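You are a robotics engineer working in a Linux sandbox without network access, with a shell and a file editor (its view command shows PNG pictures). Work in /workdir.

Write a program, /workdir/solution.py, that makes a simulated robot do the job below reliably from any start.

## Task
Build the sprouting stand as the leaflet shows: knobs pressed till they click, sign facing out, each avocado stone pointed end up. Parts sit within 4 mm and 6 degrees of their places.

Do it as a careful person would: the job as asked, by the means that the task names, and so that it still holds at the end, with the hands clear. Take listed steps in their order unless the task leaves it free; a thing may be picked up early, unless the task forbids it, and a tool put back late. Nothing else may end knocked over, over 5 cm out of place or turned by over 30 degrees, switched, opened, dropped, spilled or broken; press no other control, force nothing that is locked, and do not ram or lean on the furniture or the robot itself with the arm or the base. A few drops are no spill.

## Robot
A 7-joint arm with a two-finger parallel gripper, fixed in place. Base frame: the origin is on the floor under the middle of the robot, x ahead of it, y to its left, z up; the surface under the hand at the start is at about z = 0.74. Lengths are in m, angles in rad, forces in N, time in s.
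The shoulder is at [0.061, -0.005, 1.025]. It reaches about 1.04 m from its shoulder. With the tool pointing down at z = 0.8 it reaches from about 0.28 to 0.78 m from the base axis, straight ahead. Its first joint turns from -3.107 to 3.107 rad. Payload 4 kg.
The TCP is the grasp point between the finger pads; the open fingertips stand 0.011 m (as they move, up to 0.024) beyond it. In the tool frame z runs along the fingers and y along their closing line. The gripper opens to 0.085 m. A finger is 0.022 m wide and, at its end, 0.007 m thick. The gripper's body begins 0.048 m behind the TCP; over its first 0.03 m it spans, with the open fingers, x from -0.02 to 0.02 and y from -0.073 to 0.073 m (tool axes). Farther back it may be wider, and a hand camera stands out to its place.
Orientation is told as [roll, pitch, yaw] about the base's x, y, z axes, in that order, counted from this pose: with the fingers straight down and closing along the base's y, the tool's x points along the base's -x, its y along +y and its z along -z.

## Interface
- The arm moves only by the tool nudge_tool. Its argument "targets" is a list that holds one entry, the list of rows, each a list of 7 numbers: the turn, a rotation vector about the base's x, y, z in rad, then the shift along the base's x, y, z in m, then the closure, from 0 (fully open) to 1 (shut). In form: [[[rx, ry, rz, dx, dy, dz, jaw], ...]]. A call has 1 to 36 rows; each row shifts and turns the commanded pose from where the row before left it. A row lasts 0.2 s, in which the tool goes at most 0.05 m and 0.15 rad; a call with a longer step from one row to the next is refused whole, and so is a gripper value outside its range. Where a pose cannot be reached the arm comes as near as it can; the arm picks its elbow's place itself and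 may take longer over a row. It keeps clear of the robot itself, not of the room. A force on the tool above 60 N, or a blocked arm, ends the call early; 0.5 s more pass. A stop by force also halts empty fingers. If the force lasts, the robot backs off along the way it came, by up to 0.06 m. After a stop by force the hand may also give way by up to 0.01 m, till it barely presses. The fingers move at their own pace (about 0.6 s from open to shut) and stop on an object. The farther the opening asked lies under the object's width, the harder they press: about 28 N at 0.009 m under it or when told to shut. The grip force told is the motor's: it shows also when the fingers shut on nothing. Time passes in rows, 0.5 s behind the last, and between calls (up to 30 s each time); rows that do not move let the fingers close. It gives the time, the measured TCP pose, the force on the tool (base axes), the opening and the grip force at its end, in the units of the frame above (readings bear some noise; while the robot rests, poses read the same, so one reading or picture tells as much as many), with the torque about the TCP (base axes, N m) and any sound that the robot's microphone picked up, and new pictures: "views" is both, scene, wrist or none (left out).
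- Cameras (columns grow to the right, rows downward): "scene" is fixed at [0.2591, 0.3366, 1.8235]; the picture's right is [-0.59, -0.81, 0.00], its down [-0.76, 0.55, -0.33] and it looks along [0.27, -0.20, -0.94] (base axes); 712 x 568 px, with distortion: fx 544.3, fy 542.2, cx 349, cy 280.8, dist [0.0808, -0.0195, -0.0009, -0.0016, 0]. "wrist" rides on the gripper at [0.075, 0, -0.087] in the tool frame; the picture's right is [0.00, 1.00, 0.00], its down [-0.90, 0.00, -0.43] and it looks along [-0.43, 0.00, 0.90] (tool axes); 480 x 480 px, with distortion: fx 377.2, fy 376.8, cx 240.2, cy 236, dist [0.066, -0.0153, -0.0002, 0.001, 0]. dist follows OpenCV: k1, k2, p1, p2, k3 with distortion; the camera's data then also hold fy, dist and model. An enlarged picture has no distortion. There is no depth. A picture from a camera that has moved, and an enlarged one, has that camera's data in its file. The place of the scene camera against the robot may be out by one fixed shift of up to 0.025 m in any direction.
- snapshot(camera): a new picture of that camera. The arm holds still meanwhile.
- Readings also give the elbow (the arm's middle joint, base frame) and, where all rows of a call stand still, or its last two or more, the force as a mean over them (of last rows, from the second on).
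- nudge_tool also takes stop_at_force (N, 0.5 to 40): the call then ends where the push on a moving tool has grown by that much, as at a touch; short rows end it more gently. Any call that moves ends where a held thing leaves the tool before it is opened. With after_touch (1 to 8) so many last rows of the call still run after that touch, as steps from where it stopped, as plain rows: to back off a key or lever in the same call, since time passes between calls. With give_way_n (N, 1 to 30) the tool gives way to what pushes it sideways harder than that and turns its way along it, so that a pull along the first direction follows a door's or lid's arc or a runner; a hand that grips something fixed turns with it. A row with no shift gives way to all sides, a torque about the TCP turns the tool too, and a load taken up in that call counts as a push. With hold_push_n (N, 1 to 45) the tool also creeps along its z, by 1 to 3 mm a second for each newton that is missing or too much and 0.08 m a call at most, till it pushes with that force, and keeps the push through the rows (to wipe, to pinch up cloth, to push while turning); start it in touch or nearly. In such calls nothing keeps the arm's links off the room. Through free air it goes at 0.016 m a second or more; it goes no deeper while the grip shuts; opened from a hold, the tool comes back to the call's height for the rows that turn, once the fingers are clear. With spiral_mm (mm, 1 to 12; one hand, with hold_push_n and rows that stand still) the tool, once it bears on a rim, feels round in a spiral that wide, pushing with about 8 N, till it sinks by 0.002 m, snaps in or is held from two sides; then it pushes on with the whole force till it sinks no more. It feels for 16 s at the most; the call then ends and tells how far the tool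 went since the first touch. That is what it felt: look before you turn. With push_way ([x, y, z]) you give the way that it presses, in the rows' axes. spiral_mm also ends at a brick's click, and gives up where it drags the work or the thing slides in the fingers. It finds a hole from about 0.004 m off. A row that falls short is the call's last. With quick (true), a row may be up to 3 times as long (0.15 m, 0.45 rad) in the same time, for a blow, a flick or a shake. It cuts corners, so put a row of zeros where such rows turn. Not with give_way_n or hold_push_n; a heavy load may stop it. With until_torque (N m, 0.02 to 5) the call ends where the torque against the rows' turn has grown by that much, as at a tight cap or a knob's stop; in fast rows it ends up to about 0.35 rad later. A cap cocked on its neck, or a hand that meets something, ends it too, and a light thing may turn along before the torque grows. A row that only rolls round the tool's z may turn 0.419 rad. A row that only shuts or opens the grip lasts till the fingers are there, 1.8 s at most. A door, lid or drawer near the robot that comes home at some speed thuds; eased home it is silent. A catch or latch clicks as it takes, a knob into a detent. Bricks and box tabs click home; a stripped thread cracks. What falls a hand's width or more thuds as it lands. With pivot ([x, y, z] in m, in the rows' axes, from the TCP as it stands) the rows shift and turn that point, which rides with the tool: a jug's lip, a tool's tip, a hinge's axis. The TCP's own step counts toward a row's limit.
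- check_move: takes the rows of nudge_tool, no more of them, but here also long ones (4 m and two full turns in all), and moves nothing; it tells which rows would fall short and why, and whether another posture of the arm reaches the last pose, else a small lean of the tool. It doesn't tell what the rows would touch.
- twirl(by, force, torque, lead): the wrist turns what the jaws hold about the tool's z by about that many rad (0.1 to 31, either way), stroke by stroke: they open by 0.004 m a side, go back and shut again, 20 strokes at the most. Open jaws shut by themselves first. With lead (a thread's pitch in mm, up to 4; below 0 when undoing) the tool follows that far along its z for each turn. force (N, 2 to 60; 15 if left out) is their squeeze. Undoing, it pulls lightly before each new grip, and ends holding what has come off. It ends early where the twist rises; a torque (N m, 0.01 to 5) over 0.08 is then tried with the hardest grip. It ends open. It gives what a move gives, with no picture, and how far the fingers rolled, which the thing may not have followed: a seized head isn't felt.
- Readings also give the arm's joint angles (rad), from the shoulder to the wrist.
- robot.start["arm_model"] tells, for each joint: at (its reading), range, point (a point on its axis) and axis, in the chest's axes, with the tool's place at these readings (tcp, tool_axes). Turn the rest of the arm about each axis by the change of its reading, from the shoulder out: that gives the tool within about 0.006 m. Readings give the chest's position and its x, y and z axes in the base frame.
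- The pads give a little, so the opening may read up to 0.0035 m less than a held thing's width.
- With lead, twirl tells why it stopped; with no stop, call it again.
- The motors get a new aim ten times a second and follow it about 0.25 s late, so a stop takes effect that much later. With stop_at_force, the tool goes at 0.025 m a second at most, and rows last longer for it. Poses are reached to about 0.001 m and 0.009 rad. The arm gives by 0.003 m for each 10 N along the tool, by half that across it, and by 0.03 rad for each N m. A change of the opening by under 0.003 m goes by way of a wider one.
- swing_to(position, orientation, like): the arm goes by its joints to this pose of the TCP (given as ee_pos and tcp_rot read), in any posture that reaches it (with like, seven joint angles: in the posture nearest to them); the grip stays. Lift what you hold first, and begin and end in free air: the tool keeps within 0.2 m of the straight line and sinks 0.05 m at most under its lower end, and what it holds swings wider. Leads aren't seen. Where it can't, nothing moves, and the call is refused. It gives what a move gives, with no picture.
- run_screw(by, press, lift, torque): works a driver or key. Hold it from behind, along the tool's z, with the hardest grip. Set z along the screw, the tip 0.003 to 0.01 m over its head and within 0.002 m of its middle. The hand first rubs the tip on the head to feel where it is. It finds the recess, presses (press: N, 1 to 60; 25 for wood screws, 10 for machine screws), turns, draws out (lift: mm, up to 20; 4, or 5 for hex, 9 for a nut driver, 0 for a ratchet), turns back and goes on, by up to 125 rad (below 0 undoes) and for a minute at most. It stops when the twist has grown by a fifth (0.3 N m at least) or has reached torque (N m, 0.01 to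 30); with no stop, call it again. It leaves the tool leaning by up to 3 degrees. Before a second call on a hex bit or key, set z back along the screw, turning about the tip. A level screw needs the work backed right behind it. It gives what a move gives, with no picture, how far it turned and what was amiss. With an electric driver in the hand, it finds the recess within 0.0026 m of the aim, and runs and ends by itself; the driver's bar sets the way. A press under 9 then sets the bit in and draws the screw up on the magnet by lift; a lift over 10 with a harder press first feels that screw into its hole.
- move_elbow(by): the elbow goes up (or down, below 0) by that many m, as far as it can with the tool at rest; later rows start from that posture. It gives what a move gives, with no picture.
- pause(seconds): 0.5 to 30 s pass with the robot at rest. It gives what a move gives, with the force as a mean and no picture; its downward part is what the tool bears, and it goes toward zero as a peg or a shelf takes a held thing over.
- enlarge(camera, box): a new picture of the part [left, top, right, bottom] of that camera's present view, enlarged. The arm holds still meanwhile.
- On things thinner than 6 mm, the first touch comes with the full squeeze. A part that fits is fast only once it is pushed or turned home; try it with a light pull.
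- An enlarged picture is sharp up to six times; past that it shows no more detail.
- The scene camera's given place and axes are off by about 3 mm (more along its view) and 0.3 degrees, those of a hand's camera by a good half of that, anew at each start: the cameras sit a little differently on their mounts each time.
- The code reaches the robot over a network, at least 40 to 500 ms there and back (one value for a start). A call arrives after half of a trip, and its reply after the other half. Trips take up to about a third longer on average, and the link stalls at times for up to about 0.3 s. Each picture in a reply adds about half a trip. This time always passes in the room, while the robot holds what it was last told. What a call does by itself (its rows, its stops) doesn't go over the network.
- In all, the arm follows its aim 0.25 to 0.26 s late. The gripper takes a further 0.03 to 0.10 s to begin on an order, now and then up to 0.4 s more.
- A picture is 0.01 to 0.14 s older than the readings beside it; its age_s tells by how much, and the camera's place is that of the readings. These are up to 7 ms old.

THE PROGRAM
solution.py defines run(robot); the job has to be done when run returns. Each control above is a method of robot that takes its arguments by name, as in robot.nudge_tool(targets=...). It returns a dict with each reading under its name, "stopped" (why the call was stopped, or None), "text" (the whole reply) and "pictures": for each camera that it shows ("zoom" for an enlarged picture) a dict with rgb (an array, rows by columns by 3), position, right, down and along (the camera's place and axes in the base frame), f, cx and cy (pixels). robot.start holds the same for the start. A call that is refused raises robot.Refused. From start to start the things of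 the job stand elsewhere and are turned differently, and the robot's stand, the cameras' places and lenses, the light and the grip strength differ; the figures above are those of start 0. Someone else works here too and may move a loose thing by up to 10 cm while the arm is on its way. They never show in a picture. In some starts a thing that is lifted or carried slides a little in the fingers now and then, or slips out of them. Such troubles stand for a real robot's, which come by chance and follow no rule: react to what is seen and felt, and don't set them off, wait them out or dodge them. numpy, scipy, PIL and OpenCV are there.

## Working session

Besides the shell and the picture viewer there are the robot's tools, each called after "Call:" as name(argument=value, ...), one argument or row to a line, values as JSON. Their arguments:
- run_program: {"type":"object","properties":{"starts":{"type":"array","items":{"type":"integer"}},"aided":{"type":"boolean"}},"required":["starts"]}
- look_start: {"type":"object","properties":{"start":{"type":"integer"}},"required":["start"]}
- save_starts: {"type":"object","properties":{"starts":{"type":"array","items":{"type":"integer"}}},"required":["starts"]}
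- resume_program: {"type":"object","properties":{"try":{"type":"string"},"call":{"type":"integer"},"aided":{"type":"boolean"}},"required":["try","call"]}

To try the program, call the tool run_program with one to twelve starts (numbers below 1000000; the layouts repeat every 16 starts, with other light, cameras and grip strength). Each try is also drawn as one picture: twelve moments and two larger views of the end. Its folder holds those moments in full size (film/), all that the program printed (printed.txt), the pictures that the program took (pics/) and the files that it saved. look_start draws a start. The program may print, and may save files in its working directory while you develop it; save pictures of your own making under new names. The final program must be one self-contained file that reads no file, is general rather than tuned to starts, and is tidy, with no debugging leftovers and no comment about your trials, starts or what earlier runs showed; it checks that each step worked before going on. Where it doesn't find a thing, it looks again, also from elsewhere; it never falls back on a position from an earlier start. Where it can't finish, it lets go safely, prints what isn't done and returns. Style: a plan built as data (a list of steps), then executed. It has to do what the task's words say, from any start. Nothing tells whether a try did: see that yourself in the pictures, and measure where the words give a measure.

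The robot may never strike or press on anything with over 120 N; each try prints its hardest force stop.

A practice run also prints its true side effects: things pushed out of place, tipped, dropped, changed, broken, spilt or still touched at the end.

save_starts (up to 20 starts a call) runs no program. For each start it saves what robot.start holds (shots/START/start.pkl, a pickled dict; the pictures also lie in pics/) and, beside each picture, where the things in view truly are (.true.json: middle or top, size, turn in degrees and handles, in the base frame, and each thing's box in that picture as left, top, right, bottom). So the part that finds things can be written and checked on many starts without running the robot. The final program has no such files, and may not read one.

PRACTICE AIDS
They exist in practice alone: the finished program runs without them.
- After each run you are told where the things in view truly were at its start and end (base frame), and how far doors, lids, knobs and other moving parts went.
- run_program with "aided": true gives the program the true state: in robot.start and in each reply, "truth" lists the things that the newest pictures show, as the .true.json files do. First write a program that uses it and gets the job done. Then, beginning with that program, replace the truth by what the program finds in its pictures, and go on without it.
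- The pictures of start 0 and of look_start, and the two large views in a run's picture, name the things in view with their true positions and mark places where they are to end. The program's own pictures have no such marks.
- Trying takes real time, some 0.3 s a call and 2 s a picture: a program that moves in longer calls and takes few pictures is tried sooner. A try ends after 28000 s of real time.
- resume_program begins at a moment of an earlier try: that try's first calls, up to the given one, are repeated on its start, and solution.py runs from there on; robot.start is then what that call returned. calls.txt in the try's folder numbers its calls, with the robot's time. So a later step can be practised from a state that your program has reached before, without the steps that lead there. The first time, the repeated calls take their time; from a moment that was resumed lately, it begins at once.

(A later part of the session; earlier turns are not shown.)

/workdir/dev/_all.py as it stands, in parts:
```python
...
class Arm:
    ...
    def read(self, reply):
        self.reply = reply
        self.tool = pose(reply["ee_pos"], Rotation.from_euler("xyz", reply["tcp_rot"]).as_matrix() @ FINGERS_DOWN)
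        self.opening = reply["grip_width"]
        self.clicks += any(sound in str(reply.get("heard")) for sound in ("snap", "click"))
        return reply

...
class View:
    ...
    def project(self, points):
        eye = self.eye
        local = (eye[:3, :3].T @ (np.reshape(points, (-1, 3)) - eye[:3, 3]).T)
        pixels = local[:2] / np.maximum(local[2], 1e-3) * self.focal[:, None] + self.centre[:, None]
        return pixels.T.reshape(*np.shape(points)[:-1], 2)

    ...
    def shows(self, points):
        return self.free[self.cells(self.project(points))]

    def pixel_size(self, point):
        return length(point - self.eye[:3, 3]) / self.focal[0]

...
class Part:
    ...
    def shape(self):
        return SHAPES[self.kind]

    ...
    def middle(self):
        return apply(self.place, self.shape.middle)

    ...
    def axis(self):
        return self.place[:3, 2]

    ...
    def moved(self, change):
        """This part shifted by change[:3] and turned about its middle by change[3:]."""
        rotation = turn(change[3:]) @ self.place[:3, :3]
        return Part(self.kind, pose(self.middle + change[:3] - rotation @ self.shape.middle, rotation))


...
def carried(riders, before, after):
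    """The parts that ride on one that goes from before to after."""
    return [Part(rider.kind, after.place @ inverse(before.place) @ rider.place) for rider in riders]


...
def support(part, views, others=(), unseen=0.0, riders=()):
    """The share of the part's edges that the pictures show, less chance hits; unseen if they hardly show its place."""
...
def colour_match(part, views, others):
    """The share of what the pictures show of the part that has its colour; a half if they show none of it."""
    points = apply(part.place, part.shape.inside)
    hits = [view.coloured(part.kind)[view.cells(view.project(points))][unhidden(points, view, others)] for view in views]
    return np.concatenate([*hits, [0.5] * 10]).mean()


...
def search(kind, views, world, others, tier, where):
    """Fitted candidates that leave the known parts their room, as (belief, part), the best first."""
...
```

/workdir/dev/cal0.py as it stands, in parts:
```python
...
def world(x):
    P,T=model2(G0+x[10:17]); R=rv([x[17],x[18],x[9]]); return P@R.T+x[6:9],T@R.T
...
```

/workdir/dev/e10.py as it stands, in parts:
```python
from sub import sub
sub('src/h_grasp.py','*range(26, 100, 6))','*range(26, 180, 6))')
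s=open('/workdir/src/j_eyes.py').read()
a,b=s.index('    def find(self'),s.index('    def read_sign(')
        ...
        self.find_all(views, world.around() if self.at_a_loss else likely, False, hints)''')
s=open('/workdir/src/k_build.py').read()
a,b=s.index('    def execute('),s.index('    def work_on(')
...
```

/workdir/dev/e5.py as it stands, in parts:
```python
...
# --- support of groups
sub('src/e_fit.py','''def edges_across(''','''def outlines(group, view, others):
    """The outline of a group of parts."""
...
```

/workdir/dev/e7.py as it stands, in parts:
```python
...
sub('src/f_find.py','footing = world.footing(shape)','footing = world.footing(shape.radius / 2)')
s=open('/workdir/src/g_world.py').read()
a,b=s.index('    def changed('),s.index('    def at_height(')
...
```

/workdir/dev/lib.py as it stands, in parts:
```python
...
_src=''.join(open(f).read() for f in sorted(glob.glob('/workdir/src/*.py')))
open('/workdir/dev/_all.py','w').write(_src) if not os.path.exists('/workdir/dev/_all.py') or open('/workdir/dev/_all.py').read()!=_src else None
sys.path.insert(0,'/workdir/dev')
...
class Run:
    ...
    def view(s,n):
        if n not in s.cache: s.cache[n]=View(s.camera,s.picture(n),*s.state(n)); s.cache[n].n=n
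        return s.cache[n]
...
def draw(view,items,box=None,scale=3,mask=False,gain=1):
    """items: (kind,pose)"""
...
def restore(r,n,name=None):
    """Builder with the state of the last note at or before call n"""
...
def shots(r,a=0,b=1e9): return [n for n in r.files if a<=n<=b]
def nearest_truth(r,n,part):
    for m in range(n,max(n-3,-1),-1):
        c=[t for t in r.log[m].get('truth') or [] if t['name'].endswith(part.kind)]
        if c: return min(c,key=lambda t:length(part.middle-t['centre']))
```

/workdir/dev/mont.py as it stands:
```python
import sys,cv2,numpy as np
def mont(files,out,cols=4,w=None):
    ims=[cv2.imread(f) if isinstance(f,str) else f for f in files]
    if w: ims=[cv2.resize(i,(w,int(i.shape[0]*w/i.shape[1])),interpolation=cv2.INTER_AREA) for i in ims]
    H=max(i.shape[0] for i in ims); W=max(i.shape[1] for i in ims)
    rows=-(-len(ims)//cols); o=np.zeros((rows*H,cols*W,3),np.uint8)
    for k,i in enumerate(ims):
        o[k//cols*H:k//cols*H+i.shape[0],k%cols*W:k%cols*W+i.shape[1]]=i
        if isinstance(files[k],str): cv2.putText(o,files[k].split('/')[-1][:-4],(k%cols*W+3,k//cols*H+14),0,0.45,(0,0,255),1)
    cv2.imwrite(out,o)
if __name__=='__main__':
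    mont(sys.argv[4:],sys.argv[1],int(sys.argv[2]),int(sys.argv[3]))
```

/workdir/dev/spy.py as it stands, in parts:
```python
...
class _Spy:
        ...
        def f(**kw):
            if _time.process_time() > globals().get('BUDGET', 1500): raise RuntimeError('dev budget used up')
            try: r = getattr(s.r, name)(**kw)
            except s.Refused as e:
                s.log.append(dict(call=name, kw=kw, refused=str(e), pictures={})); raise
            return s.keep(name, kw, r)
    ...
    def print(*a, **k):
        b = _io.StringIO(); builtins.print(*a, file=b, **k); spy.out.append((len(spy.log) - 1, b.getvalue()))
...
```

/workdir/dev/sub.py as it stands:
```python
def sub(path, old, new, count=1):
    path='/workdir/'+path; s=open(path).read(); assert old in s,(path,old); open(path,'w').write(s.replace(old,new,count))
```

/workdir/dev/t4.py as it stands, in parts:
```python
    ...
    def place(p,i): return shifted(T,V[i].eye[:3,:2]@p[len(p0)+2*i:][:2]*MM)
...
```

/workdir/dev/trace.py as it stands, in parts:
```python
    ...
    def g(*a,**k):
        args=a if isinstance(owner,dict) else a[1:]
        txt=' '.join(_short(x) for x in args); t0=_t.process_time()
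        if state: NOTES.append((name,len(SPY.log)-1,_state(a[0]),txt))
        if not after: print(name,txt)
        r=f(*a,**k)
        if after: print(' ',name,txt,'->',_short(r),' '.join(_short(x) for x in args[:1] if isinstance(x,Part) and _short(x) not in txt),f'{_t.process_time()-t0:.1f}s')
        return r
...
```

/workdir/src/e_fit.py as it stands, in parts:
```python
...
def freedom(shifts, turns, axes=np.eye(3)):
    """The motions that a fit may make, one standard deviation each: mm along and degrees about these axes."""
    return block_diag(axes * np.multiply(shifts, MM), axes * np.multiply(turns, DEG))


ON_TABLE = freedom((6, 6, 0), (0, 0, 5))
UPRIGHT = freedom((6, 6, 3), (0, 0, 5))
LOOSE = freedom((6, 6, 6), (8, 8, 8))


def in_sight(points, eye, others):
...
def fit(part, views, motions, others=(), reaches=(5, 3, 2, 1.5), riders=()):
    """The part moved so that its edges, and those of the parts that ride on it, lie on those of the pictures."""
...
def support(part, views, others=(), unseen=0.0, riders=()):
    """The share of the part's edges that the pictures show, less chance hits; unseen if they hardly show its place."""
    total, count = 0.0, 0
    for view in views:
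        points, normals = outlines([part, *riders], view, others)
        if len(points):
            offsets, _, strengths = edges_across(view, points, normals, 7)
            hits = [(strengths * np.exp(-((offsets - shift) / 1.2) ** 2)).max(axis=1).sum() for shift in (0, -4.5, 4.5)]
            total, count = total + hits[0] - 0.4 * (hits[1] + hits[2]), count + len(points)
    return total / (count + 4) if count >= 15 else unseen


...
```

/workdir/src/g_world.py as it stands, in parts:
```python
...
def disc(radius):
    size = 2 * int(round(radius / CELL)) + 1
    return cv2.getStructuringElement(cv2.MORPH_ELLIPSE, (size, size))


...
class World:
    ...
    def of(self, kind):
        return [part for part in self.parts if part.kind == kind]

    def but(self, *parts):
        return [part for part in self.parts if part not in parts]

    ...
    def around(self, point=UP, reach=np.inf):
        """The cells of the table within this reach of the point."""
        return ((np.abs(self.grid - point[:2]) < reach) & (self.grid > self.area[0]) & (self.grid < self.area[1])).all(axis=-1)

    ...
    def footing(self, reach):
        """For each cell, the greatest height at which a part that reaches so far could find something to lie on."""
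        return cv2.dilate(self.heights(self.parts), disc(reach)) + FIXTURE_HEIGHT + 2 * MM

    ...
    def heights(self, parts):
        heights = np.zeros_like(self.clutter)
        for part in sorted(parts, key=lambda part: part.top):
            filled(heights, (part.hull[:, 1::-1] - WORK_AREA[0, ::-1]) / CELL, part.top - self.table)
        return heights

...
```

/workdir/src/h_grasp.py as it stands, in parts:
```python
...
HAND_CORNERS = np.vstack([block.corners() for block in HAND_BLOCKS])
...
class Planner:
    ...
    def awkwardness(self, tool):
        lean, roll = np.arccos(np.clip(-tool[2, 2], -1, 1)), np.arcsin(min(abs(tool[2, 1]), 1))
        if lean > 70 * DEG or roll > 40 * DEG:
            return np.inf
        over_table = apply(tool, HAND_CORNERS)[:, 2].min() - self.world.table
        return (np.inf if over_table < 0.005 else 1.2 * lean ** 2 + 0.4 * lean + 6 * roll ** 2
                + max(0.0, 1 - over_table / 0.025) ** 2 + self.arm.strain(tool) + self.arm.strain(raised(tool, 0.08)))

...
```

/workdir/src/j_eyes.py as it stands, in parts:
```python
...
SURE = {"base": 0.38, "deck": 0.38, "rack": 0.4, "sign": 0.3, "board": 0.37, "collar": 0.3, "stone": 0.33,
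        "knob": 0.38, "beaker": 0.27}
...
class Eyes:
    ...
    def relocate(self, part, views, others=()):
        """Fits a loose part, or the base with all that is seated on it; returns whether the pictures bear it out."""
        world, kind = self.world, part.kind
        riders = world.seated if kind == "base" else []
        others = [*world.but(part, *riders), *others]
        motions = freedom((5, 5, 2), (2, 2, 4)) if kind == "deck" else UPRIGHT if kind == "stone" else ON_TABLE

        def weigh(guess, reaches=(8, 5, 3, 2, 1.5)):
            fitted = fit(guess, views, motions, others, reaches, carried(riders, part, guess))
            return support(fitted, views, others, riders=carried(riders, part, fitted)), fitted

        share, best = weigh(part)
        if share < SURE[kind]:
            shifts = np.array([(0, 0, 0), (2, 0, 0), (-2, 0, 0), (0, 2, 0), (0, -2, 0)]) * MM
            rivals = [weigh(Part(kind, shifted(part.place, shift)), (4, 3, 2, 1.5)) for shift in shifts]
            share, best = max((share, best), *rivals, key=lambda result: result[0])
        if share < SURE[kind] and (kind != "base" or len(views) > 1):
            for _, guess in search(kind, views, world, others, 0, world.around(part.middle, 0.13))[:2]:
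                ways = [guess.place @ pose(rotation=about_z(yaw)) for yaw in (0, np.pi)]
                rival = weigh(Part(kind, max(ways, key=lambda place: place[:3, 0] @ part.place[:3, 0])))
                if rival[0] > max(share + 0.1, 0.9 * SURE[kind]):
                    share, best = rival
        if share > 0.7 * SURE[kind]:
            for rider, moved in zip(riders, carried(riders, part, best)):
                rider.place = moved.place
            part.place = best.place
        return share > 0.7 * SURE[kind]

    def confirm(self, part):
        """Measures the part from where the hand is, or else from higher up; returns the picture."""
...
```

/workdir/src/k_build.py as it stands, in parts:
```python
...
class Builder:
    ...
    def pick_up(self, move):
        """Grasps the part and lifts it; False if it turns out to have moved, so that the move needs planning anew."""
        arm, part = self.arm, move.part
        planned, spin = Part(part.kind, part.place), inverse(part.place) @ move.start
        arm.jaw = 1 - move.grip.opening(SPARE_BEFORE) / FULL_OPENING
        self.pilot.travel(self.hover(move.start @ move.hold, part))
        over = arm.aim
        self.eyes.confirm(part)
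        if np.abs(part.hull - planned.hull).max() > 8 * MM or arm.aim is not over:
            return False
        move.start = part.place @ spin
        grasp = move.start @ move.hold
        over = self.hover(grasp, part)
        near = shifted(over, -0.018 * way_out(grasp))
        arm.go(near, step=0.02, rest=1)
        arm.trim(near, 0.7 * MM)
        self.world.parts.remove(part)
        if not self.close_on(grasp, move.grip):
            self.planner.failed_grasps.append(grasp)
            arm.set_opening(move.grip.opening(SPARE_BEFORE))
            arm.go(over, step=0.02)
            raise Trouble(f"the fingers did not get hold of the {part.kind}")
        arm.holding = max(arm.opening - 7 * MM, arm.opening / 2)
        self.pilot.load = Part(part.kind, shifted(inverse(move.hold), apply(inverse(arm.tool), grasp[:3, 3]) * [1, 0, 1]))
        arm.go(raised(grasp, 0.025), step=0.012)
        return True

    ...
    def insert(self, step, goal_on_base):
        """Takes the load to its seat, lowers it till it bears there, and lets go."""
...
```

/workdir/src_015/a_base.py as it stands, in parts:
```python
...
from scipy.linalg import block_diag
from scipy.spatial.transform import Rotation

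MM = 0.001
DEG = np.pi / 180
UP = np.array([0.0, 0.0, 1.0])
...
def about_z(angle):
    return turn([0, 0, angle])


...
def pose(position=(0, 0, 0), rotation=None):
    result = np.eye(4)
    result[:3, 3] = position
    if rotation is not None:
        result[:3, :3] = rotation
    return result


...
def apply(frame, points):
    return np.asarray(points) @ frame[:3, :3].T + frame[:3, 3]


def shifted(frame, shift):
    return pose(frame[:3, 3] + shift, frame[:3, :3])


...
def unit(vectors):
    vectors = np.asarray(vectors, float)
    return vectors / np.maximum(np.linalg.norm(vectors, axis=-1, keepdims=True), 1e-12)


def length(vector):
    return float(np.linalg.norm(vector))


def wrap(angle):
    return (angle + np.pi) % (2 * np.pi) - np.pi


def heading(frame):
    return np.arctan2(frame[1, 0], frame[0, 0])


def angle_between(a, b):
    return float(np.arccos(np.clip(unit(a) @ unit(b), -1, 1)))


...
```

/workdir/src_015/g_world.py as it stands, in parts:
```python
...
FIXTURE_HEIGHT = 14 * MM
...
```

```bash
cd /workdir && cat dev/sub.py && cat > /tmp/e1.py <<'E'
import sys; sys.path.insert(0,'/workdir/dev')
from sub import sub
sub('src/g_world.py','''        return cv2.dilate(self.heights(self.parts), disc(reach)) + FIXTURE_HEIGHT + 2 * MM''',
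'''        firm = [part for part in self.parts if part.step or not part.shape.round]
        return cv2.dilate(self.heights(firm), disc(reach)) + FIXTURE_HEIGHT + 2 * MM''')
sub('src/j_eyes.py','''            return support(fitted, views, others, riders=carried(riders, part, fitted)), fitted
''','''            hue = 1 if kind == "base" else min(1.0, 0.6 + colour_match(fitted, views, others))
            return hue * support(fitted, views, others, riders=carried(riders, part, fitted)), fitted
''')
sub('src/j_eyes.py','''            for _, guess in search(kind, views, world, others, 0, world.around(part.middle, 0.13))[:2]:
                ways = [guess.place @ pose(rotation=about_z(yaw)) for yaw in (0, np.pi)]
                rival = weigh(Part(kind, max(ways, key=lambda place: place[:3, 0] @ part.place[:3, 0])))
''','''            fallen, level_axis = int(part.axis[2] < 0.9), 2 * int(abs(part.axis[2]) < 0.9)
            for _, guess in search(kind, views, world, others, fallen, world.around(part.middle, 0.13))[:2]:
                yaw = wrap(2 * (heading(guess.place, level_axis) - heading(part.place, level_axis))) / 2
                rival = weigh(part.moved(np.r_[(guess.middle - part.middle) * [1, 1, 1 - fallen], 0, 0, yaw]))
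''')
sub('src/a_base.py','''def heading(frame):
    return np.arctan2(frame[1, 0], frame[0, 0])''','''def heading(frame, axis=0):
    return np.arctan2(frame[1, axis], frame[0, axis])''')
sub('src/k_build.py','''        over = arm.aim
        self.eyes.confirm(part)
        if np.abs(part.hull - planned.hull).max() > 8 * MM or arm.aim is not over:''','''        self.eyes.confirm(part)
        if np.abs(part.hull - planned.hull).max() > 8 * MM:''')
sub('src/h_grasp.py','''        if lean > 70 * DEG or roll > 40 * DEG:
            return np.inf
        over_table = apply(tool, HAND_CORNERS)[:, 2].min() - self.world.table
        return (np.inf if over_table < 0.005 else 1.2 * lean ** 2 + 0.4 * lean + 6 * roll ** 2
''','''        camera_dip = np.arcsin(np.clip(-tool[2, 0], 0, 1))
        if lean > 70 * DEG or roll > 40 * DEG or camera_dip > 45 * DEG:
            return np.inf
        over_table = apply(tool, HAND_CORNERS)[:, 2].min() - self.world.table
        return (np.inf if over_table < 0.005 else 1.2 * lean ** 2 + 0.4 * lean + 6 * roll ** 2 + 3 * camera_dip ** 4
''')
E
python /tmp/e1.py; cd dev; export OMP_NUM_THREADS=1 OPENBLAS_NUM_THREADS=1; cat > t26.py <<'E'
# replay all part relocations of some runs with the present source
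from lib import *
import re
for d in sorted(sum([glob.glob('/workdir/runs/'+p) for p in sys.argv[1:]],[])):
    r=Run(d.split('/')[-1]); o=[]
    picks=[x for x in r.notes if x[0]=='pick_up']
    for note in picks:
        n=note[1]; S=shots(r,n+1)
        if not S: continue
        b=restore(r,n,'pick_up'); m=re.search(r'(\w+)\(([-\d.]+),([-\d.]+),([-\d.]+) ',note[3]); c=np.array(m.groups()[1:],float)*MM
        p=min(b.world.of(m[1]),key=lambda p:length(p.middle-c)); v=r.view(S[0]); before=p.middle
        t0=time.process_time(); ok=b.eyes.relocate(p,[v]); t=nearest_truth(r,S[0],p)
        e=length((p.middle-t['centre'])[:2])*1e3 if t else -1
        s=support(p,[v],b.world.but(p)); cm=colour_match(p,[v],b.world.but(p))
        if not ok or e>2.5 or s<SURE[p.kind] or cm<.4 or length(p.middle-before)>.004: o.append(f'{p.kind}[{S[0]}] {ok} moved{length(p.middle-before)*1e3:.0f} err{e:.1f} s{s:.2f} c{cm:.2f} t{angle_between(p.axis,UP)/DEG:.0f} {time.process_time()-t0:.0f}s')
    print(d[-11:],len(picks),' | '.join(o),flush=True)
E
(timeout 550 python -u t26.py '018*' '017*' > /tmp/a.txt 2>&1 &) ; timeout 550 python -u t26.py '015*'; cat /tmp/a.txt
```

```text
def sub(path, old, new, count=1):
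    path='/workdir/'+path; s=open(path).read(); assert old in s,(path,old); open(path,'w').write(s.replace(old,new,count))Traceback (most recent call last):
  File "/workdir/dev/t26.py", line 5, in <module>
    r=Run(d.split('/')[-1]); o=[]
  File "/workdir/dev/lib.py", line 11, in __init__
    s.d=sorted(glob.glob('/workdir/runs/'+pat))[-1]; L=pickle.load(open(s.d+'/log.pkl','rb'))
                                                                   ~~~~^^^^^^^^^^^^^^^^^^^^^
FileNotFoundError: [Errno 2] No such file or directory: '/workdir/runs/015_start33/log.pkl'
```

```bash
cd /workdir/dev; export OMP_NUM_THREADS=1 OPENBLAS_NUM_THREADS=1; sed -i "s|    r=Run(d.split('/')\[-1\]); o=\[\]|    if not os.path.exists(d+'/log.pkl'): continue\n    r=Run(d.split('/')[-1]); o=[]|" t26.py; timeout 550 python -u t26.py '015*'; cat /tmp/a.txt
```

```text
015_start35 16 collar[265] True moved61 err0.2 s0.61 c0.91 t0 1s | stone[326] True moved4 err0.8 s0.65 c0.90 t0 0s
015_start36 5 board[84] False moved0 err19.8 s0.07 c0.93 t0 1s
015_start37 13 
015_start38 4 sign[165] False moved0 err254.3 s0.05 c0.07 t35 0s | sign[203] True moved1 err942.3 s0.36 c0.93 t38 0s
015_start39 21 
015_start40 10 
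015_start41 17 beaker[252] True moved0 err1.1 s0.20 c0.89 t0 1s
015_start42 10 sign[205] False moved0 err594.1 s0.06 c0.51 t38 2s | sign[322] False moved0 err563.1 s0.14 c0.83 t22 1s
015_start43 20 
017_start45 25 collar[574] False moved0 err92.8 s-0.00 c0.07 t0 1s
017_start46 2 
017_start47 5 sign[628] False moved0 err222.0 s0.05 c0.29 t35 2s
017_start48 4 
018_start49 8 knob[178] True moved51 err0.4 s0.39 c0.88 t0 0s
```

```bash
sleep 100; cat /tmp/a.txt; cd /workdir; grep -v "   support" runs/015_start36/out.txt | awk -F'[][]' '$2>=70 && $2<=100' | cut -c1-200 | head -30
```

```text
017_start45 25 collar[574] False moved0 err92.8 s-0.00 c0.07 t0 1s
017_start46 2 
017_start47 5 sign[628] False moved0 err222.0 s0.05 c0.29 t35 2s
017_start48 4 
018_start49 8 knob[178] True moved51 err0.4 s0.39 c0.88 t0 0s
018_start50 19 knob[209] True moved1 err1.5 s0.58 c0.37 t1 0s | beaker[330] True moved14 err0.6 s0.31 c0.91 t90 4s | beaker[337] True moved59 err74.2 s0.57 c0.90 t90 4s | beaker[344] True moved59 err74.2 s0.41 c0.91 t90 4s | beaker[351] True moved57 err73.5 s0.57 c0.91 t90 4s | beaker[358] True moved58 err73.6 s0.58 c0.91 t90 4s | beaker[365] True moved54 err70.3 s0.28 c0.91 t90 4s | beaker[372] True moved56 err72.0 s0.46 c0.91 t90 4s | beaker[379] True moved58 err73.8 s0.38 c0.91 t90 4s | beaker[386] True moved59 err74.0 s0.38 c0.91 t90 4s
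018_start51 19 knob[243] True moved14 err1.3 s0.36 c0.90 t87 1s | beaker[467] False moved0 err481.8 s0.04 c0.93 t180 3s | collar[807] False moved0 err615.0 s0.03 c0.84 t66 5s
018_start52 14 knob[222] True moved0 err0.9 s0.38 c0.86 t91 2s | knob[240] True moved1 err0.7 s0.32 c0.84 t87 1s | knob[297] True moved1 err0.9 s0.30 c0.90 t87 1s | knob[349] True moved1 err0.9 s0.30 c0.84 t87 1s | knob[402] True moved1 err0.9 s0.32 c0.93 t87 1s | knob[458] True moved2 err0.4 s0.29 c0.89 t87 1s
[71] insert left end board [-120.    8.   12.]
[74]   load board(363.3,273.4,834.0 y-61.0 t0.2) shift [ 0.4 -0.3 -0.2] turn [-0.2  0.2  1. ] support 0.48
[74]    search base 0 0.39@475,199,754t0 2.1s
[74]   relocate base(416.1,165.0,754.1 y-60.2 t0.0) [v74] [board(363.3,273.4,834.0 y-61.0 t0.2)] -> True base(415.4,165.8,754.1 y-60.1 t0.0) 2.2s
[74]   aim_at left end board [362.4 273.8 751.1] v74 -> [362.4 273.8 751.1]  0.0s
[80]   inspect board(362.1,273.7,796.1 y-60.0 t0.2) left end board -> None board(362.1,273.5,795.5 y-58.6 t0.1) 0.1s
[80] work_on right end board
[80] pick_up Move(0.6 board(607.5,535.3,789.1 y13.2 t0.0) w55.8 lean20)
[84]    search board 0 0.21@602,522,789t0 1.1s
[84]   relocate board(607.5,535.3,789.1 y13.2 t0.0) [v84] [] -> False  1.2s
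[86]    search board 0 0.23@560,540,789t0 0.18@605,549,789t0 1.1s
[86]   relocate board(607.5,535.3,789.1 y13.2 t0.0) [v86] [] -> False  1.2s
[88]    search board 0 0.21@605,545,789t0 0.15@549,536,789t0 0.13@560,494,789t0 1.1s
[88]   relocate board(607.5,535.3,789.1 y13.2 t0.0) [v88] [] -> False  1.2s
[88] right end board: the board is not where it was
[88] free_hand 
[90] survey 
```

```bash
cd /workdir/dev && export OMP_NUM_THREADS=1 OPENBLAS_NUM_THREADS=1; cat > t25.py <<'E'
from lib import *
r=Run('018_start50'); ims=[]
for n in (330,337,365):
    b=restore(r,n,'pick_up'); v=r.view(n); p=min(b.world.of('beaker'),key=lambda p:p.middle[2])
    print([(round(s,2),g.middle*1e3,round(angle_between(g.axis,UP)/DEG)) for s,g in search('beaker',[v],b.world,b.world.but(p),1,b.world.around(p.middle,.13))[:4]])
    b.eyes.relocate(p,[v])
    ims.append(draw(v,[(p.kind,p.place)],(0,0,480,480),1))
cv2.imwrite('o.png',np.hstack(ims))
E
rm -f o.png; timeout 300 python t25.py
```

```text
[(np.float64(0.52), array([302.37, 177.75, 762.57]), 93), (np.float64(0.38), array([354.12, 130.71, 763.33]), 91), (np.float64(0.22), array([386.44,  83.22, 761.16]), 92), (np.float64(0.18), array([303.47, 142.72, 762.58]), 88)]
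[(np.float64(0.6), array([309.14, 189.44, 759.69]), 91), (np.float64(0.47), array([385.8 , 137.86, 761.78]), 89), (np.float64(0.18), array([293.05, 157.29, 775.16]), 91), (np.float64(0.13), array([305.64,  48.61, 759.19]), 90)]
[(np.float64(0.55), array([304.59, 180.67, 771.36]), 92), (np.float64(0.44), array([386.1 , 138.32, 763.82]), 88), (np.float64(0.15), array([306.13,  47.66, 759.89]), 91), (np.float64(0.13), array([284.61, 139.86, 772.16]), 90)]
```

View /workdir/dev/o.png

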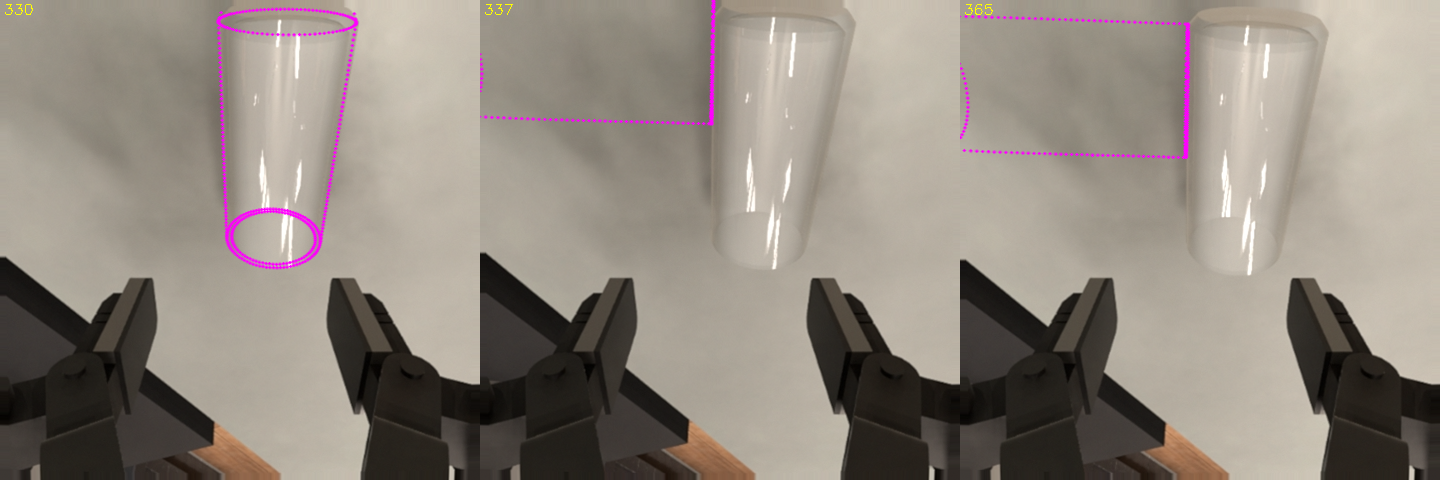

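```bash
cd /workdir && cat > /tmp/e2.py <<'E'
import sys; sys.path.insert(0,'/workdir/dev')
from sub import sub
sub('src/e_fit.py','''            hits = [(strengths * np.exp(-((offsets - shift) / 1.2) ** 2)).max(axis=1).sum() for shift in (0, -4.5, 4.5)]
            total, count = total + hits[0] - 0.4 * (hits[1] + hits[2]), count + len(points)''',
'''            pixels = view.project(points)
            shares = 1 / KDTree(pixels).query_ball_point(pixels, CROWD, return_length=True)
            hits = [(strengths * np.exp(-((offsets - shift) / 1.2) ** 2)).max(axis=1) @ shares for shift in (0, -4.5, 4.5)]
            total, count = total + hits[0] - 0.4 * (hits[1] + hits[2]), count + shares.sum()''')
sub('src/e_fit.py','''LOOSE = freedom((6, 6, 6), (8, 8, 8))
''','''LOOSE = freedom((6, 6, 6), (8, 8, 8))
CROWD = 2.0
''')
sub('src/a_base.py','from scipy.spatial.transform','from scipy.spatial import KDTree\nfrom scipy.spatial.transform')
E
python /tmp/e2.py; cd dev; export OMP_NUM_THREADS=1 OPENBLAS_NUM_THREADS=1; cat > t27.py <<'E'
# supports with and without thinning: survey, hover and false lying beakers
from lib import *
import re,collections
res=collections.defaultdict(list)
def both(f):
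    o=[]
    for c in (1e-6,2.0,3.0): _all.CROWD=c; o.append(f())
    return o
for d in sorted(sum([glob.glob('/workdir/runs/'+p) for p in sys.argv[1:]],[])):
    if not os.path.exists(d+'/log.pkl'): continue
    r=Run(d.split('/')[-1]); first=[x for x in r.notes if x[0]=='work_on'][0]; b=restore(r,first[1],'work_on'); V=[r.view(n) for n in shots(r,0,first[1])][:16]
    for p in b.world.parts: res['survey',p.kind].append(both(lambda:support(p,V,b.world.but(p))))
    for note in [x for x in r.notes if x[0]=='relocate']:
        m=re.search(r'(\w+)\(([-\d.]+),([-\d.]+),([-\d.]+) .*\[v(\d+)\]',note[3])
        if not m or m[1]=='base': continue
        b=restore(r,note[1],'relocate'); c=np.array(m.groups()[1:4],float)*MM; p=min(b.world.of(m[1]),key=lambda p:length(p.middle-c)); v=r.view(int(m[5]))
        t=nearest_truth(r,int(m[5]),p); p=fit(p,[v],ON_TABLE,b.world.but(*b.world.of(p.kind)))
        if t and length((p.middle-t['centre'])[:2])<.003: res['hover',p.kind].append(both(lambda:support(p,[v],b.world.but(*b.world.of(p.kind)))))
    r.cache.clear()
for k,v in sorted(res.items()): v=np.array(v); print(k,len(v),'min',v.min(0),'p10',np.percentile(v,10,axis=0),'med',np.median(v,0),SURE[k[1]])
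r=Run('018_start50')
for n in (330,337,365):
    b=restore(r,n,'pick_up'); v=r.view(n); p=min(b.world.of('beaker'),key=lambda p:p.middle[2])
    for o in both(lambda:[(round(float(s),2),(g.middle*1e3).round().tolist()) for s,g in search('beaker',[v],b.world,b.world.but(p),1,b.world.around(p.middle,.13))[:3]]): print(n,o)
E
timeout 570 python -u t27.py '018*' '015*'
```

```text
Traceback (most recent call last):
  File "/workdir/dev/t27.py", line 12, in <module>
    for p in b.world.parts: res['survey',p.kind].append(both(lambda:support(p,V,b.world.but(p))))
                                                        ~~~~^^^^^^^^^^^^^^^^^^^^^^^^^^^^^^^^^^^^
  File "/workdir/dev/t27.py", line 7, in both
    for c in (1e-6,2.0,3.0): _all.CROWD=c; o.append(f())
                             ^^^^
NameError: name '_all' is not defined. Did you mean: 'all'?
```

```bash
cd /workdir/dev; export OMP_NUM_THREADS=1 OPENBLAS_NUM_THREADS=1; sed -i 's/^import re,collections/import re,collections,_all/' t27.py; timeout 570 python -u t27.py '018*' '015*'
```

```text
('hover', 'beaker') 28 min [0.08 0.07 0.07] p10 [0.14 0.14 0.14] med [0.34 0.34 0.34] 0.27
('hover', 'board') 26 min [0.39 0.35 0.33] p10 [0.4  0.38 0.37] med [0.46 0.45 0.43] 0.37
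('hover', 'collar') 20 min [0.52 0.54 0.54] p10 [0.54 0.54 0.55] med [0.59 0.6  0.61] 0.3
('hover', 'deck') 13 min [0.32 0.33 0.33] p10 [0.48 0.48 0.48] med [0.57 0.56 0.55] 0.38
('hover', 'knob') 37 min [0.28 0.26 0.28] p10 [0.3  0.28 0.32] med [0.49 0.49 0.49] 0.38
('hover', 'sign') 13 min [0.31 0.29 0.22] p10 [0.32 0.29 0.25] med [0.5  0.48 0.43] 0.3
('hover', 'stone') 20 min [0.35 0.35 0.35] p10 [0.42 0.42 0.43] med [0.54 0.54 0.54] 0.33
('survey', 'base') 13 min [0.4  0.39 0.39] p10 [0.47 0.46 0.46] med [0.5  0.51 0.52] 0.38
('survey', 'beaker') 39 min [0.19 0.19 0.17] p10 [0.26 0.26 0.26] med [0.39 0.4  0.39] 0.27
('survey', 'board') 26 min [0.38 0.37 0.39] p10 [0.41 0.41 0.41] med [0.46 0.45 0.45] 0.37
('survey', 'collar') 39 min [0.1  0.09 0.09] p10 [0.4  0.41 0.41] med [0.47 0.48 0.49] 0.3
('survey', 'deck') 13 min [0.37 0.34 0.33] p10 [0.38 0.38 0.38] med [0.51 0.5  0.5 ] 0.38
('survey', 'knob') 26 min [0.39 0.38 0.  ] p10 [0.46 0.46 0.39] med [0.53 0.52 0.48] 0.38
('survey', 'rack') 13 min [0.38 0.39 0.38] p10 [0.45 0.46 0.46] med [0.54 0.55 0.56] 0.4
('survey', 'sign') 13 min [0.05 0.03 0.02] p10 [0.19 0.2  0.18] med [0.36 0.36 0.36] 0.3
('survey', 'stone') 39 min [0.34 0.35 0.35] p10 [0.46 0.46 0.46] med [0.54 0.54 0.54] 0.33
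330 [(0.52, [302.0, 178.0, 763.0]), (0.38, [354.0, 131.0, 763.0]), (0.22, [386.0, 83.0, 761.0])]
330 [(0.38, [354.0, 131.0, 763.0]), (0.26, [311.0, 191.0, 777.0]), (0.12, [386.0, 83.0, 761.0])]
330 [(0.43, [354.0, 131.0, 763.0]), (0.22, [311.0, 191.0, 777.0]), (0.1, [388.0, 80.0, 778.0])]
337 [(0.6, [309.0, 189.0, 760.0]), (0.47, [386.0, 138.0, 762.0]), (0.18, [293.0, 157.0, 775.0])]
337 [(0.38, [313.0, 190.0, 777.0]), (0.32, [350.0, 124.0, 757.0]), (0.13, [402.0, 130.0, 776.0])]
337 [(0.35, [350.0, 124.0, 757.0]), (0.32, [313.0, 190.0, 777.0]), (0.13, [248.0, 18.0, 765.0])]
365 [(0.55, [305.0, 181.0, 771.0]), (0.44, [386.0, 138.0, 764.0]), (0.15, [306.0, 48.0, 760.0])]
365 [(0.34, [313.0, 190.0, 777.0]), (0.21, [386.0, 138.0, 764.0]), (0.14, [306.0, 48.0, 760.0])]
365 [(0.29, [313.0, 190.0, 777.0]), (0.18, [386.0, 138.0, 764.0]), (0.14, [245.0, 27.0, 761.0])]
```

```bash
cd /workdir && cat > /tmp/e3.py <<'E'
import sys; sys.path.insert(0,'/workdir/dev')
from sub import sub
sub('src/e_fit.py','CROWD = 2.0\n','')
sub('src/e_fit.py','''            shares = 1 / KDTree(pixels).query_ball_point(pixels, CROWD, return_length=True)
''','''            shares = 1 / KDTree(pixels).query_ball_point(pixels, 2, return_length=True)  # edges in line count once
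''')
sub('src/j_eyes.py','''            hue = 1 if kind == "base" else min(1.0, 0.6 + colour_match(fitted, views, others))
            return hue * support(fitted, views, others, riders=carried(riders, part, fitted)), fitted
''','''            in_view = max(view.shows(apply(fitted.place, fitted.shape.inside)).mean() for view in views)
            trust = 1 if kind in ("base", "deck") else min(1, 0.6 + colour_match(fitted, views, others), 0.2 + in_view)
            return trust * support(fitted, views, others, riders=carried(riders, part, fitted)), fitted
''')
sub('src/j_eyes.py','world.around(part.middle, 0.13))[:2]:','world.around(part.middle, 0.13))[:3]:')
E
python /tmp/e3.py; cd dev;  export OMP_NUM_THREADS=1 OPENBLAS_NUM_THREADS=1; sed -i 's/if not ok or e>2.5 or s<SURE\[p.kind\] or cm<.4/iv=v.shows(apply(p.place,p.shape.inside)).mean()\n        if not ok or e>2.5 or s<SURE[p.kind] or cm<.4 or iv<.75/; s/ c{cm:.2f} / c{cm:.2f} v{iv:.2f} /' t26.py; (timeout 550 python -u t26.py '018*' > /tmp/a.txt 2>&1 &) ; timeout 550 python -u t26.py '015*' '017*' '014*'; sleep 20; cat /tmp/a.txt
```

```text
014_start28 15 
014_start29 22 deck[128] True moved1 err0.6 s0.66 c0.91 v0.73 t0 0s
014_start32 3 
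015_start35 16 board[56] True moved1 err0.6 s0.37 c0.91 v1.00 t0 2s | collar[265] True moved61 err0.2 s0.62 c0.91 v0.77 t0 1s | stone[326] True moved4 err0.8 s0.65 c0.90 v1.00 t0 0s
015_start36 5 board[84] False moved0 err19.8 s0.07 c0.93 v1.00 t0 1s | deck[173] True moved2 err1.0 s0.60 c0.91 v0.73 t0 0s
015_start37 13 deck[107] True moved1 err1.4 s0.63 c0.91 v0.73 t0 0s
015_start38 4 sign[165] False moved0 err254.3 s0.05 c0.07 v1.00 t35 0s | sign[203] True moved1 err942.3 s0.32 c0.93 v1.00 t38 0s
015_start39 21 sign[109] True moved0 err0.4 s0.29 c0.93 v1.00 t0 1s
015_start40 10 
015_start41 17 deck[111] True moved0 err0.6 s0.59 c0.91 v0.73 t12 0s | beaker[252] True moved0 err1.1 s0.21 c0.89 v1.00 t0 1s
015_start42 10 deck[113] True moved1 err0.6 s0.61 c0.91 v0.73 t0 0s | sign[205] False moved0 err594.1 s0.06 c0.51 v1.00 t38 2s | sign[322] False moved0 err563.1 s0.16 c0.83 v1.00 t22 1s
015_start43 20 
017_start45 25 deck[308] True moved0 err0.6 s0.66 c0.88 v0.70 t22 0s | deck[351] True moved1 err0.8 s0.61 c0.91 v0.73 t0 0s | collar[574] False moved0 err92.8 s-0.00 c0.07 v1.00 t0 1s
017_start46 2 
017_start47 5 sign[628] False moved0 err222.0 s0.05 c0.29 v1.00 t35 2s
017_start48 4 
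018_start49 8 deck[118] True moved1 err0.5 s0.62 c0.91 v0.73 t0 0s | deck[160] True moved1 err0.3 s0.63 c0.91 v0.73 t0 0s | knob[178] False moved0 err51.1 s0.05 c0.07 v1.00 t0 1s
018_start50 19 knob[209] True moved1 err1.5 s0.55 c0.37 v1.00 t1 0s | beaker[330] True moved14 err0.6 s0.32 c0.91 v1.00 t90 4s | beaker[337] False moved0 err17.1 s0.03 c0.90 v1.00 t90 4s | beaker[344] False moved0 err16.9 s0.04 c0.90 v1.00 t90 4s | beaker[351] True moved57 err73.5 s0.33 c0.91 v0.73 t90 4s | beaker[358] True moved58 err73.6 s0.33 c0.91 v0.73 t90 4s | beaker[365] False moved0 err16.7 s0.04 c0.89 v1.00 t90 4s | beaker[372] True moved56 err72.0 s0.28 c0.91 v0.78 t90 4s | beaker[379] False moved0 err17.2 s0.02 c0.89 v1.00 t90 4s | beaker[386] False moved0 err17.0 s0.03 c0.89 v1.00 t90 4s
018_start51 19 knob[243] True moved14 err0.5 s0.52 c0.90 v1.00 t87 1s | beaker[467] False moved0 err481.8 s0.05 c0.93 v1.00 t180 3s | collar[807] False moved0 err615.0 s0.02 c0.84 v1.00 t66 5s
```

```bash
cd /workdir && cat > /tmp/e4.py <<'E'
import sys; sys.path.insert(0,'/workdir/dev')
from sub import sub
s=open('/workdir/src/j_eyes.py').read()
a=s.index('        share, best = weigh(part)\n'); b=s.index('        if share > 0.7 * SURE[kind]:\n            for rider')
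s=s[:a]+'''        share, best = weigh(part)
        upright = part.axis[2] > 0.9
        if share < SURE[kind]:
            shifts = np.array([(0, 0, 0), (2, 0, 0), (-2, 0, 0), (0, 2, 0), (0, -2, 0)])
            if part.shape.round and not upright:
                shifts = np.outer(range(-45, 46, 3), unit(np.cross(part.axis, UP)))
            rivals = [weigh(Part(kind, shifted(part.place, shift * MM)), (5, 3, 2, 1.5)) for shift in shifts]
            share, best = max((share, best), *rivals, key=lambda result: result[0])
        if share < SURE[kind] and upright and (kind != "base" or len(views) > 1):
            for _, guess in search(kind, views, world, others, 0, world.around(part.middle, 0.13))[:2]:
                ways = [guess.place @ pose(rotation=about_z(yaw)) for yaw in (0, np.pi)]
                rival = weigh(Part(kind, max(ways, key=lambda place: place[:3, 0] @ part.place[:3, 0])))
                if rival[0] > max(share + 0.1, 0.8 * SURE[kind]):
                    share, best = rival
'''+s[b:]
s=s.replace('(5, 3, 2, 1.5)) for shift in shifts]','(4, 3, 2, 1.5)) for shift in shifts]')
open('/workdir/src/j_eyes.py','w').write(s)
sub('src/j_eyes.py','''            in_view = max(view.shows(apply(fitted.place, fitted.shape.inside)).mean() for view in views)
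            trust = 1 if kind in ("base", "deck") else min(1, 0.6 + colour_match(fitted, views, others), 0.2 + in_view)
            return trust *''','''            hue = 1 if kind == "base" else min(1, 0.6 + colour_match(fitted, views, others))
            return hue *''')
sub('src/a_base.py','''def heading(frame, axis=0):
    return np.arctan2(frame[1, axis], frame[0, axis])''','''def heading(frame):
    return np.arctan2(frame[1, 0], frame[0, 0])''')
E
python /tmp/e4.py; cd dev;  export OMP_NUM_THREADS=1 OPENBLAS_NUM_THREADS=1; timeout 550 python -u t26.py '018*'
```

```text
018_start49 8 deck[118] True moved1 err0.5 s0.62 c0.91 v0.73 t0 0s | deck[160] True moved1 err0.3 s0.63 c0.91 v0.73 t0 0s | knob[178] True moved51 err0.4 s0.39 c0.88 v0.53 t0 0s
018_start50 19 knob[209] True moved1 err1.5 s0.55 c0.37 v1.00 t1 0s | beaker[330] True moved15 err1.3 s0.36 c0.87 v1.00 t90 1s | beaker[337] True moved18 err0.9 s0.28 c0.91 v1.00 t90 1s | beaker[344] False moved0 err16.9 s0.04 c0.90 v1.00 t90 2s | beaker[351] False moved0 err17.6 s0.05 c0.91 v1.00 t90 2s | beaker[358] True moved18 err1.2 s0.37 c0.90 v1.00 t90 2s | beaker[365] False moved0 err16.7 s0.04 c0.89 v1.00 t90 1s | beaker[372] False moved0 err17.3 s0.05 c0.89 v1.00 t90 1s | beaker[379] True moved18 err0.6 s0.31 c0.91 v1.00 t90 1s | beaker[386] True moved18 err0.7 s0.32 c0.91 v1.00 t90 1s
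018_start51 19 knob[243] False moved0 err14.2 s0.08 c0.26 v1.00 t87 1s | beaker[467] False moved0 err481.8 s0.05 c0.93 v1.00 t180 1s | collar[807] False moved0 err615.0 s0.02 c0.84 v1.00 t66 2s
018_start52 14 deck[130] True moved1 err0.6 s0.61 c0.91 v0.73 t0 0s | knob[240] True moved1 err0.6 s0.29 c0.84 v1.00 t87 1s | knob[297] False moved0 err2.1 s0.17 c0.84 v1.00 t87 1s | knob[349] False moved0 err2.1 s0.18 c0.81 v1.00 t87 1s | knob[402] True moved1 err1.0 s0.29 c0.90 v1.00 t87 1s | knob[458] False moved0 err1.8 s0.10 c0.84 v1.00 t87 1s
```

```bash
cd /workdir/dev && export OMP_NUM_THREADS=1 OPENBLAS_NUM_THREADS=1; cat > t25.py <<'E'
from lib import *
rows=[]
for pat,ns,c in (('018_start52',(240,297,349,458,222),None),('018_start51',(220,243,288,349,283),None)):
    r=Run(pat); a=[];bb=[]
    for n in ns:
        n=shots(r,n)[0]; b=restore(r,n+3); v=r.view(n); ts=[t for t in r.log[n]['truth'] if t['name'].endswith('knob') and t['tilt']>30]
        b=restore(r,n,'pick_up' if n!=283 else None); p=max(b.world.of('knob'),key=lambda p:angle_between(p.axis,UP)); t=ts[0]
        p=Part('knob',shifted(p.place,t['centre']-p.middle))
        c=[fit(p.moved(np.r_[0,0,0,0,0,y*DEG]),[v],ON_TABLE) for y in range(0,360,15)]; p=max(c,key=lambda p:support(p,[v])); 
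        print(n,t,round(support(p,[v]),2),[round(float(support(x,[v])),2) for x in c if x.axis@p.axis<-.9])
        u=v.project(p.middle); h=.02/v.pixel_size(p.middle); box=(u[0]-h,u[1]-h,u[0]+h,u[1]+h)
        a.append(cv2.resize(draw(v,[],box,150/h,gain=1.5),(300,300))); bb.append(cv2.resize(draw(v,[('knob',p.place)],box,150/h,gain=1.5),(300,300)))
    rows+=[np.hstack(a),np.hstack(bb)]
cv2.imwrite('o.png',np.vstack(rows))
E
rm -f o.png; timeout 300 python t25.py | cut -c1-260
```

```text
240 {'name': 'wooden knob', 'centre': [0.554, 0.234, 0.751], 'size': [0.022, 0.022, 0.021], 'yaw': -164.0, 'tilt': 85, 'foot_top_z': [0.736, 0.766]} 0.37 [0.34, 0.24, 0.28]
297 {'name': 'wooden knob', 'centre': [0.552, 0.233, 0.751], 'size': [0.022, 0.022, 0.021], 'yaw': -165.0, 'tilt': 85, 'foot_top_z': [0.736, 0.766]} 0.35 [0.32, 0.27, 0.27]
349 {'name': 'wooden knob', 'centre': [0.552, 0.235, 0.751], 'size': [0.022, 0.022, 0.021], 'yaw': -164.0, 'tilt': 85, 'foot_top_z': [0.736, 0.766]} 0.35 [0.3, 0.29, 0.15, 0.25]
458 {'name': 'wooden knob', 'centre': [0.552, 0.236, 0.751], 'size': [0.022, 0.022, 0.021], 'yaw': -165.0, 'tilt': 85, 'foot_top_z': [0.736, 0.766]} 0.4 [0.31, 0.25, 0.27]
222 {'name': 'wooden knob', 'centre': [0.417, -0.005, 0.751], 'size': [0.022, 0.022, 0.021], 'yaw': -61.0, 'tilt': 85, 'foot_top_z': [0.736, 0.766]} 0.39 [0.34, 0.26, 0.31]
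220 {'name': 'wooden knob', 'centre': [0.65, 0.133, 0.752], 'size': [0.022, 0.022, 0.021], 'yaw': -168.0, 'tilt': 120, 'foot_top_z': [0.735, 0.768]} 0.42 []
243 {'name': 'wooden knob', 'centre': [0.39, 0.473, 0.751], 'size': [0.022, 0.022, 0.021], 'yaw': 95.0, 'tilt': 90, 'foot_top_z': [0.736, 0.766]} 0.49 [0.42, 0.49, 0.46, 0.14]
288 {'name': 'wooden knob', 'centre': [0.39, 0.477, 0.751], 'size': [0.022, 0.022, 0.021], 'yaw': 50.0, 'tilt': 85, 'foot_top_z': [0.736, 0.766]} 0.44 [0.4, 0.37, 0.33]
349 {'name': 'wooden knob', 'centre': [0.404, 0.107, 0.841], 'size': [0.022, 0.022, 0.021], 'yaw': -152.0, 'tilt': 85, 'foot_top_z': [0.826, 0.856]} 0.46 [0.45, 0.38, 0.32]
283 {'name': 'wooden knob', 'centre': [0.39, 0.477, 0.751], 'size': [0.022, 0.022, 0.021], 'yaw': 50.0, 'tilt': 85, 'foot_top_z': [0.736, 0.766]} 0.25 []
```

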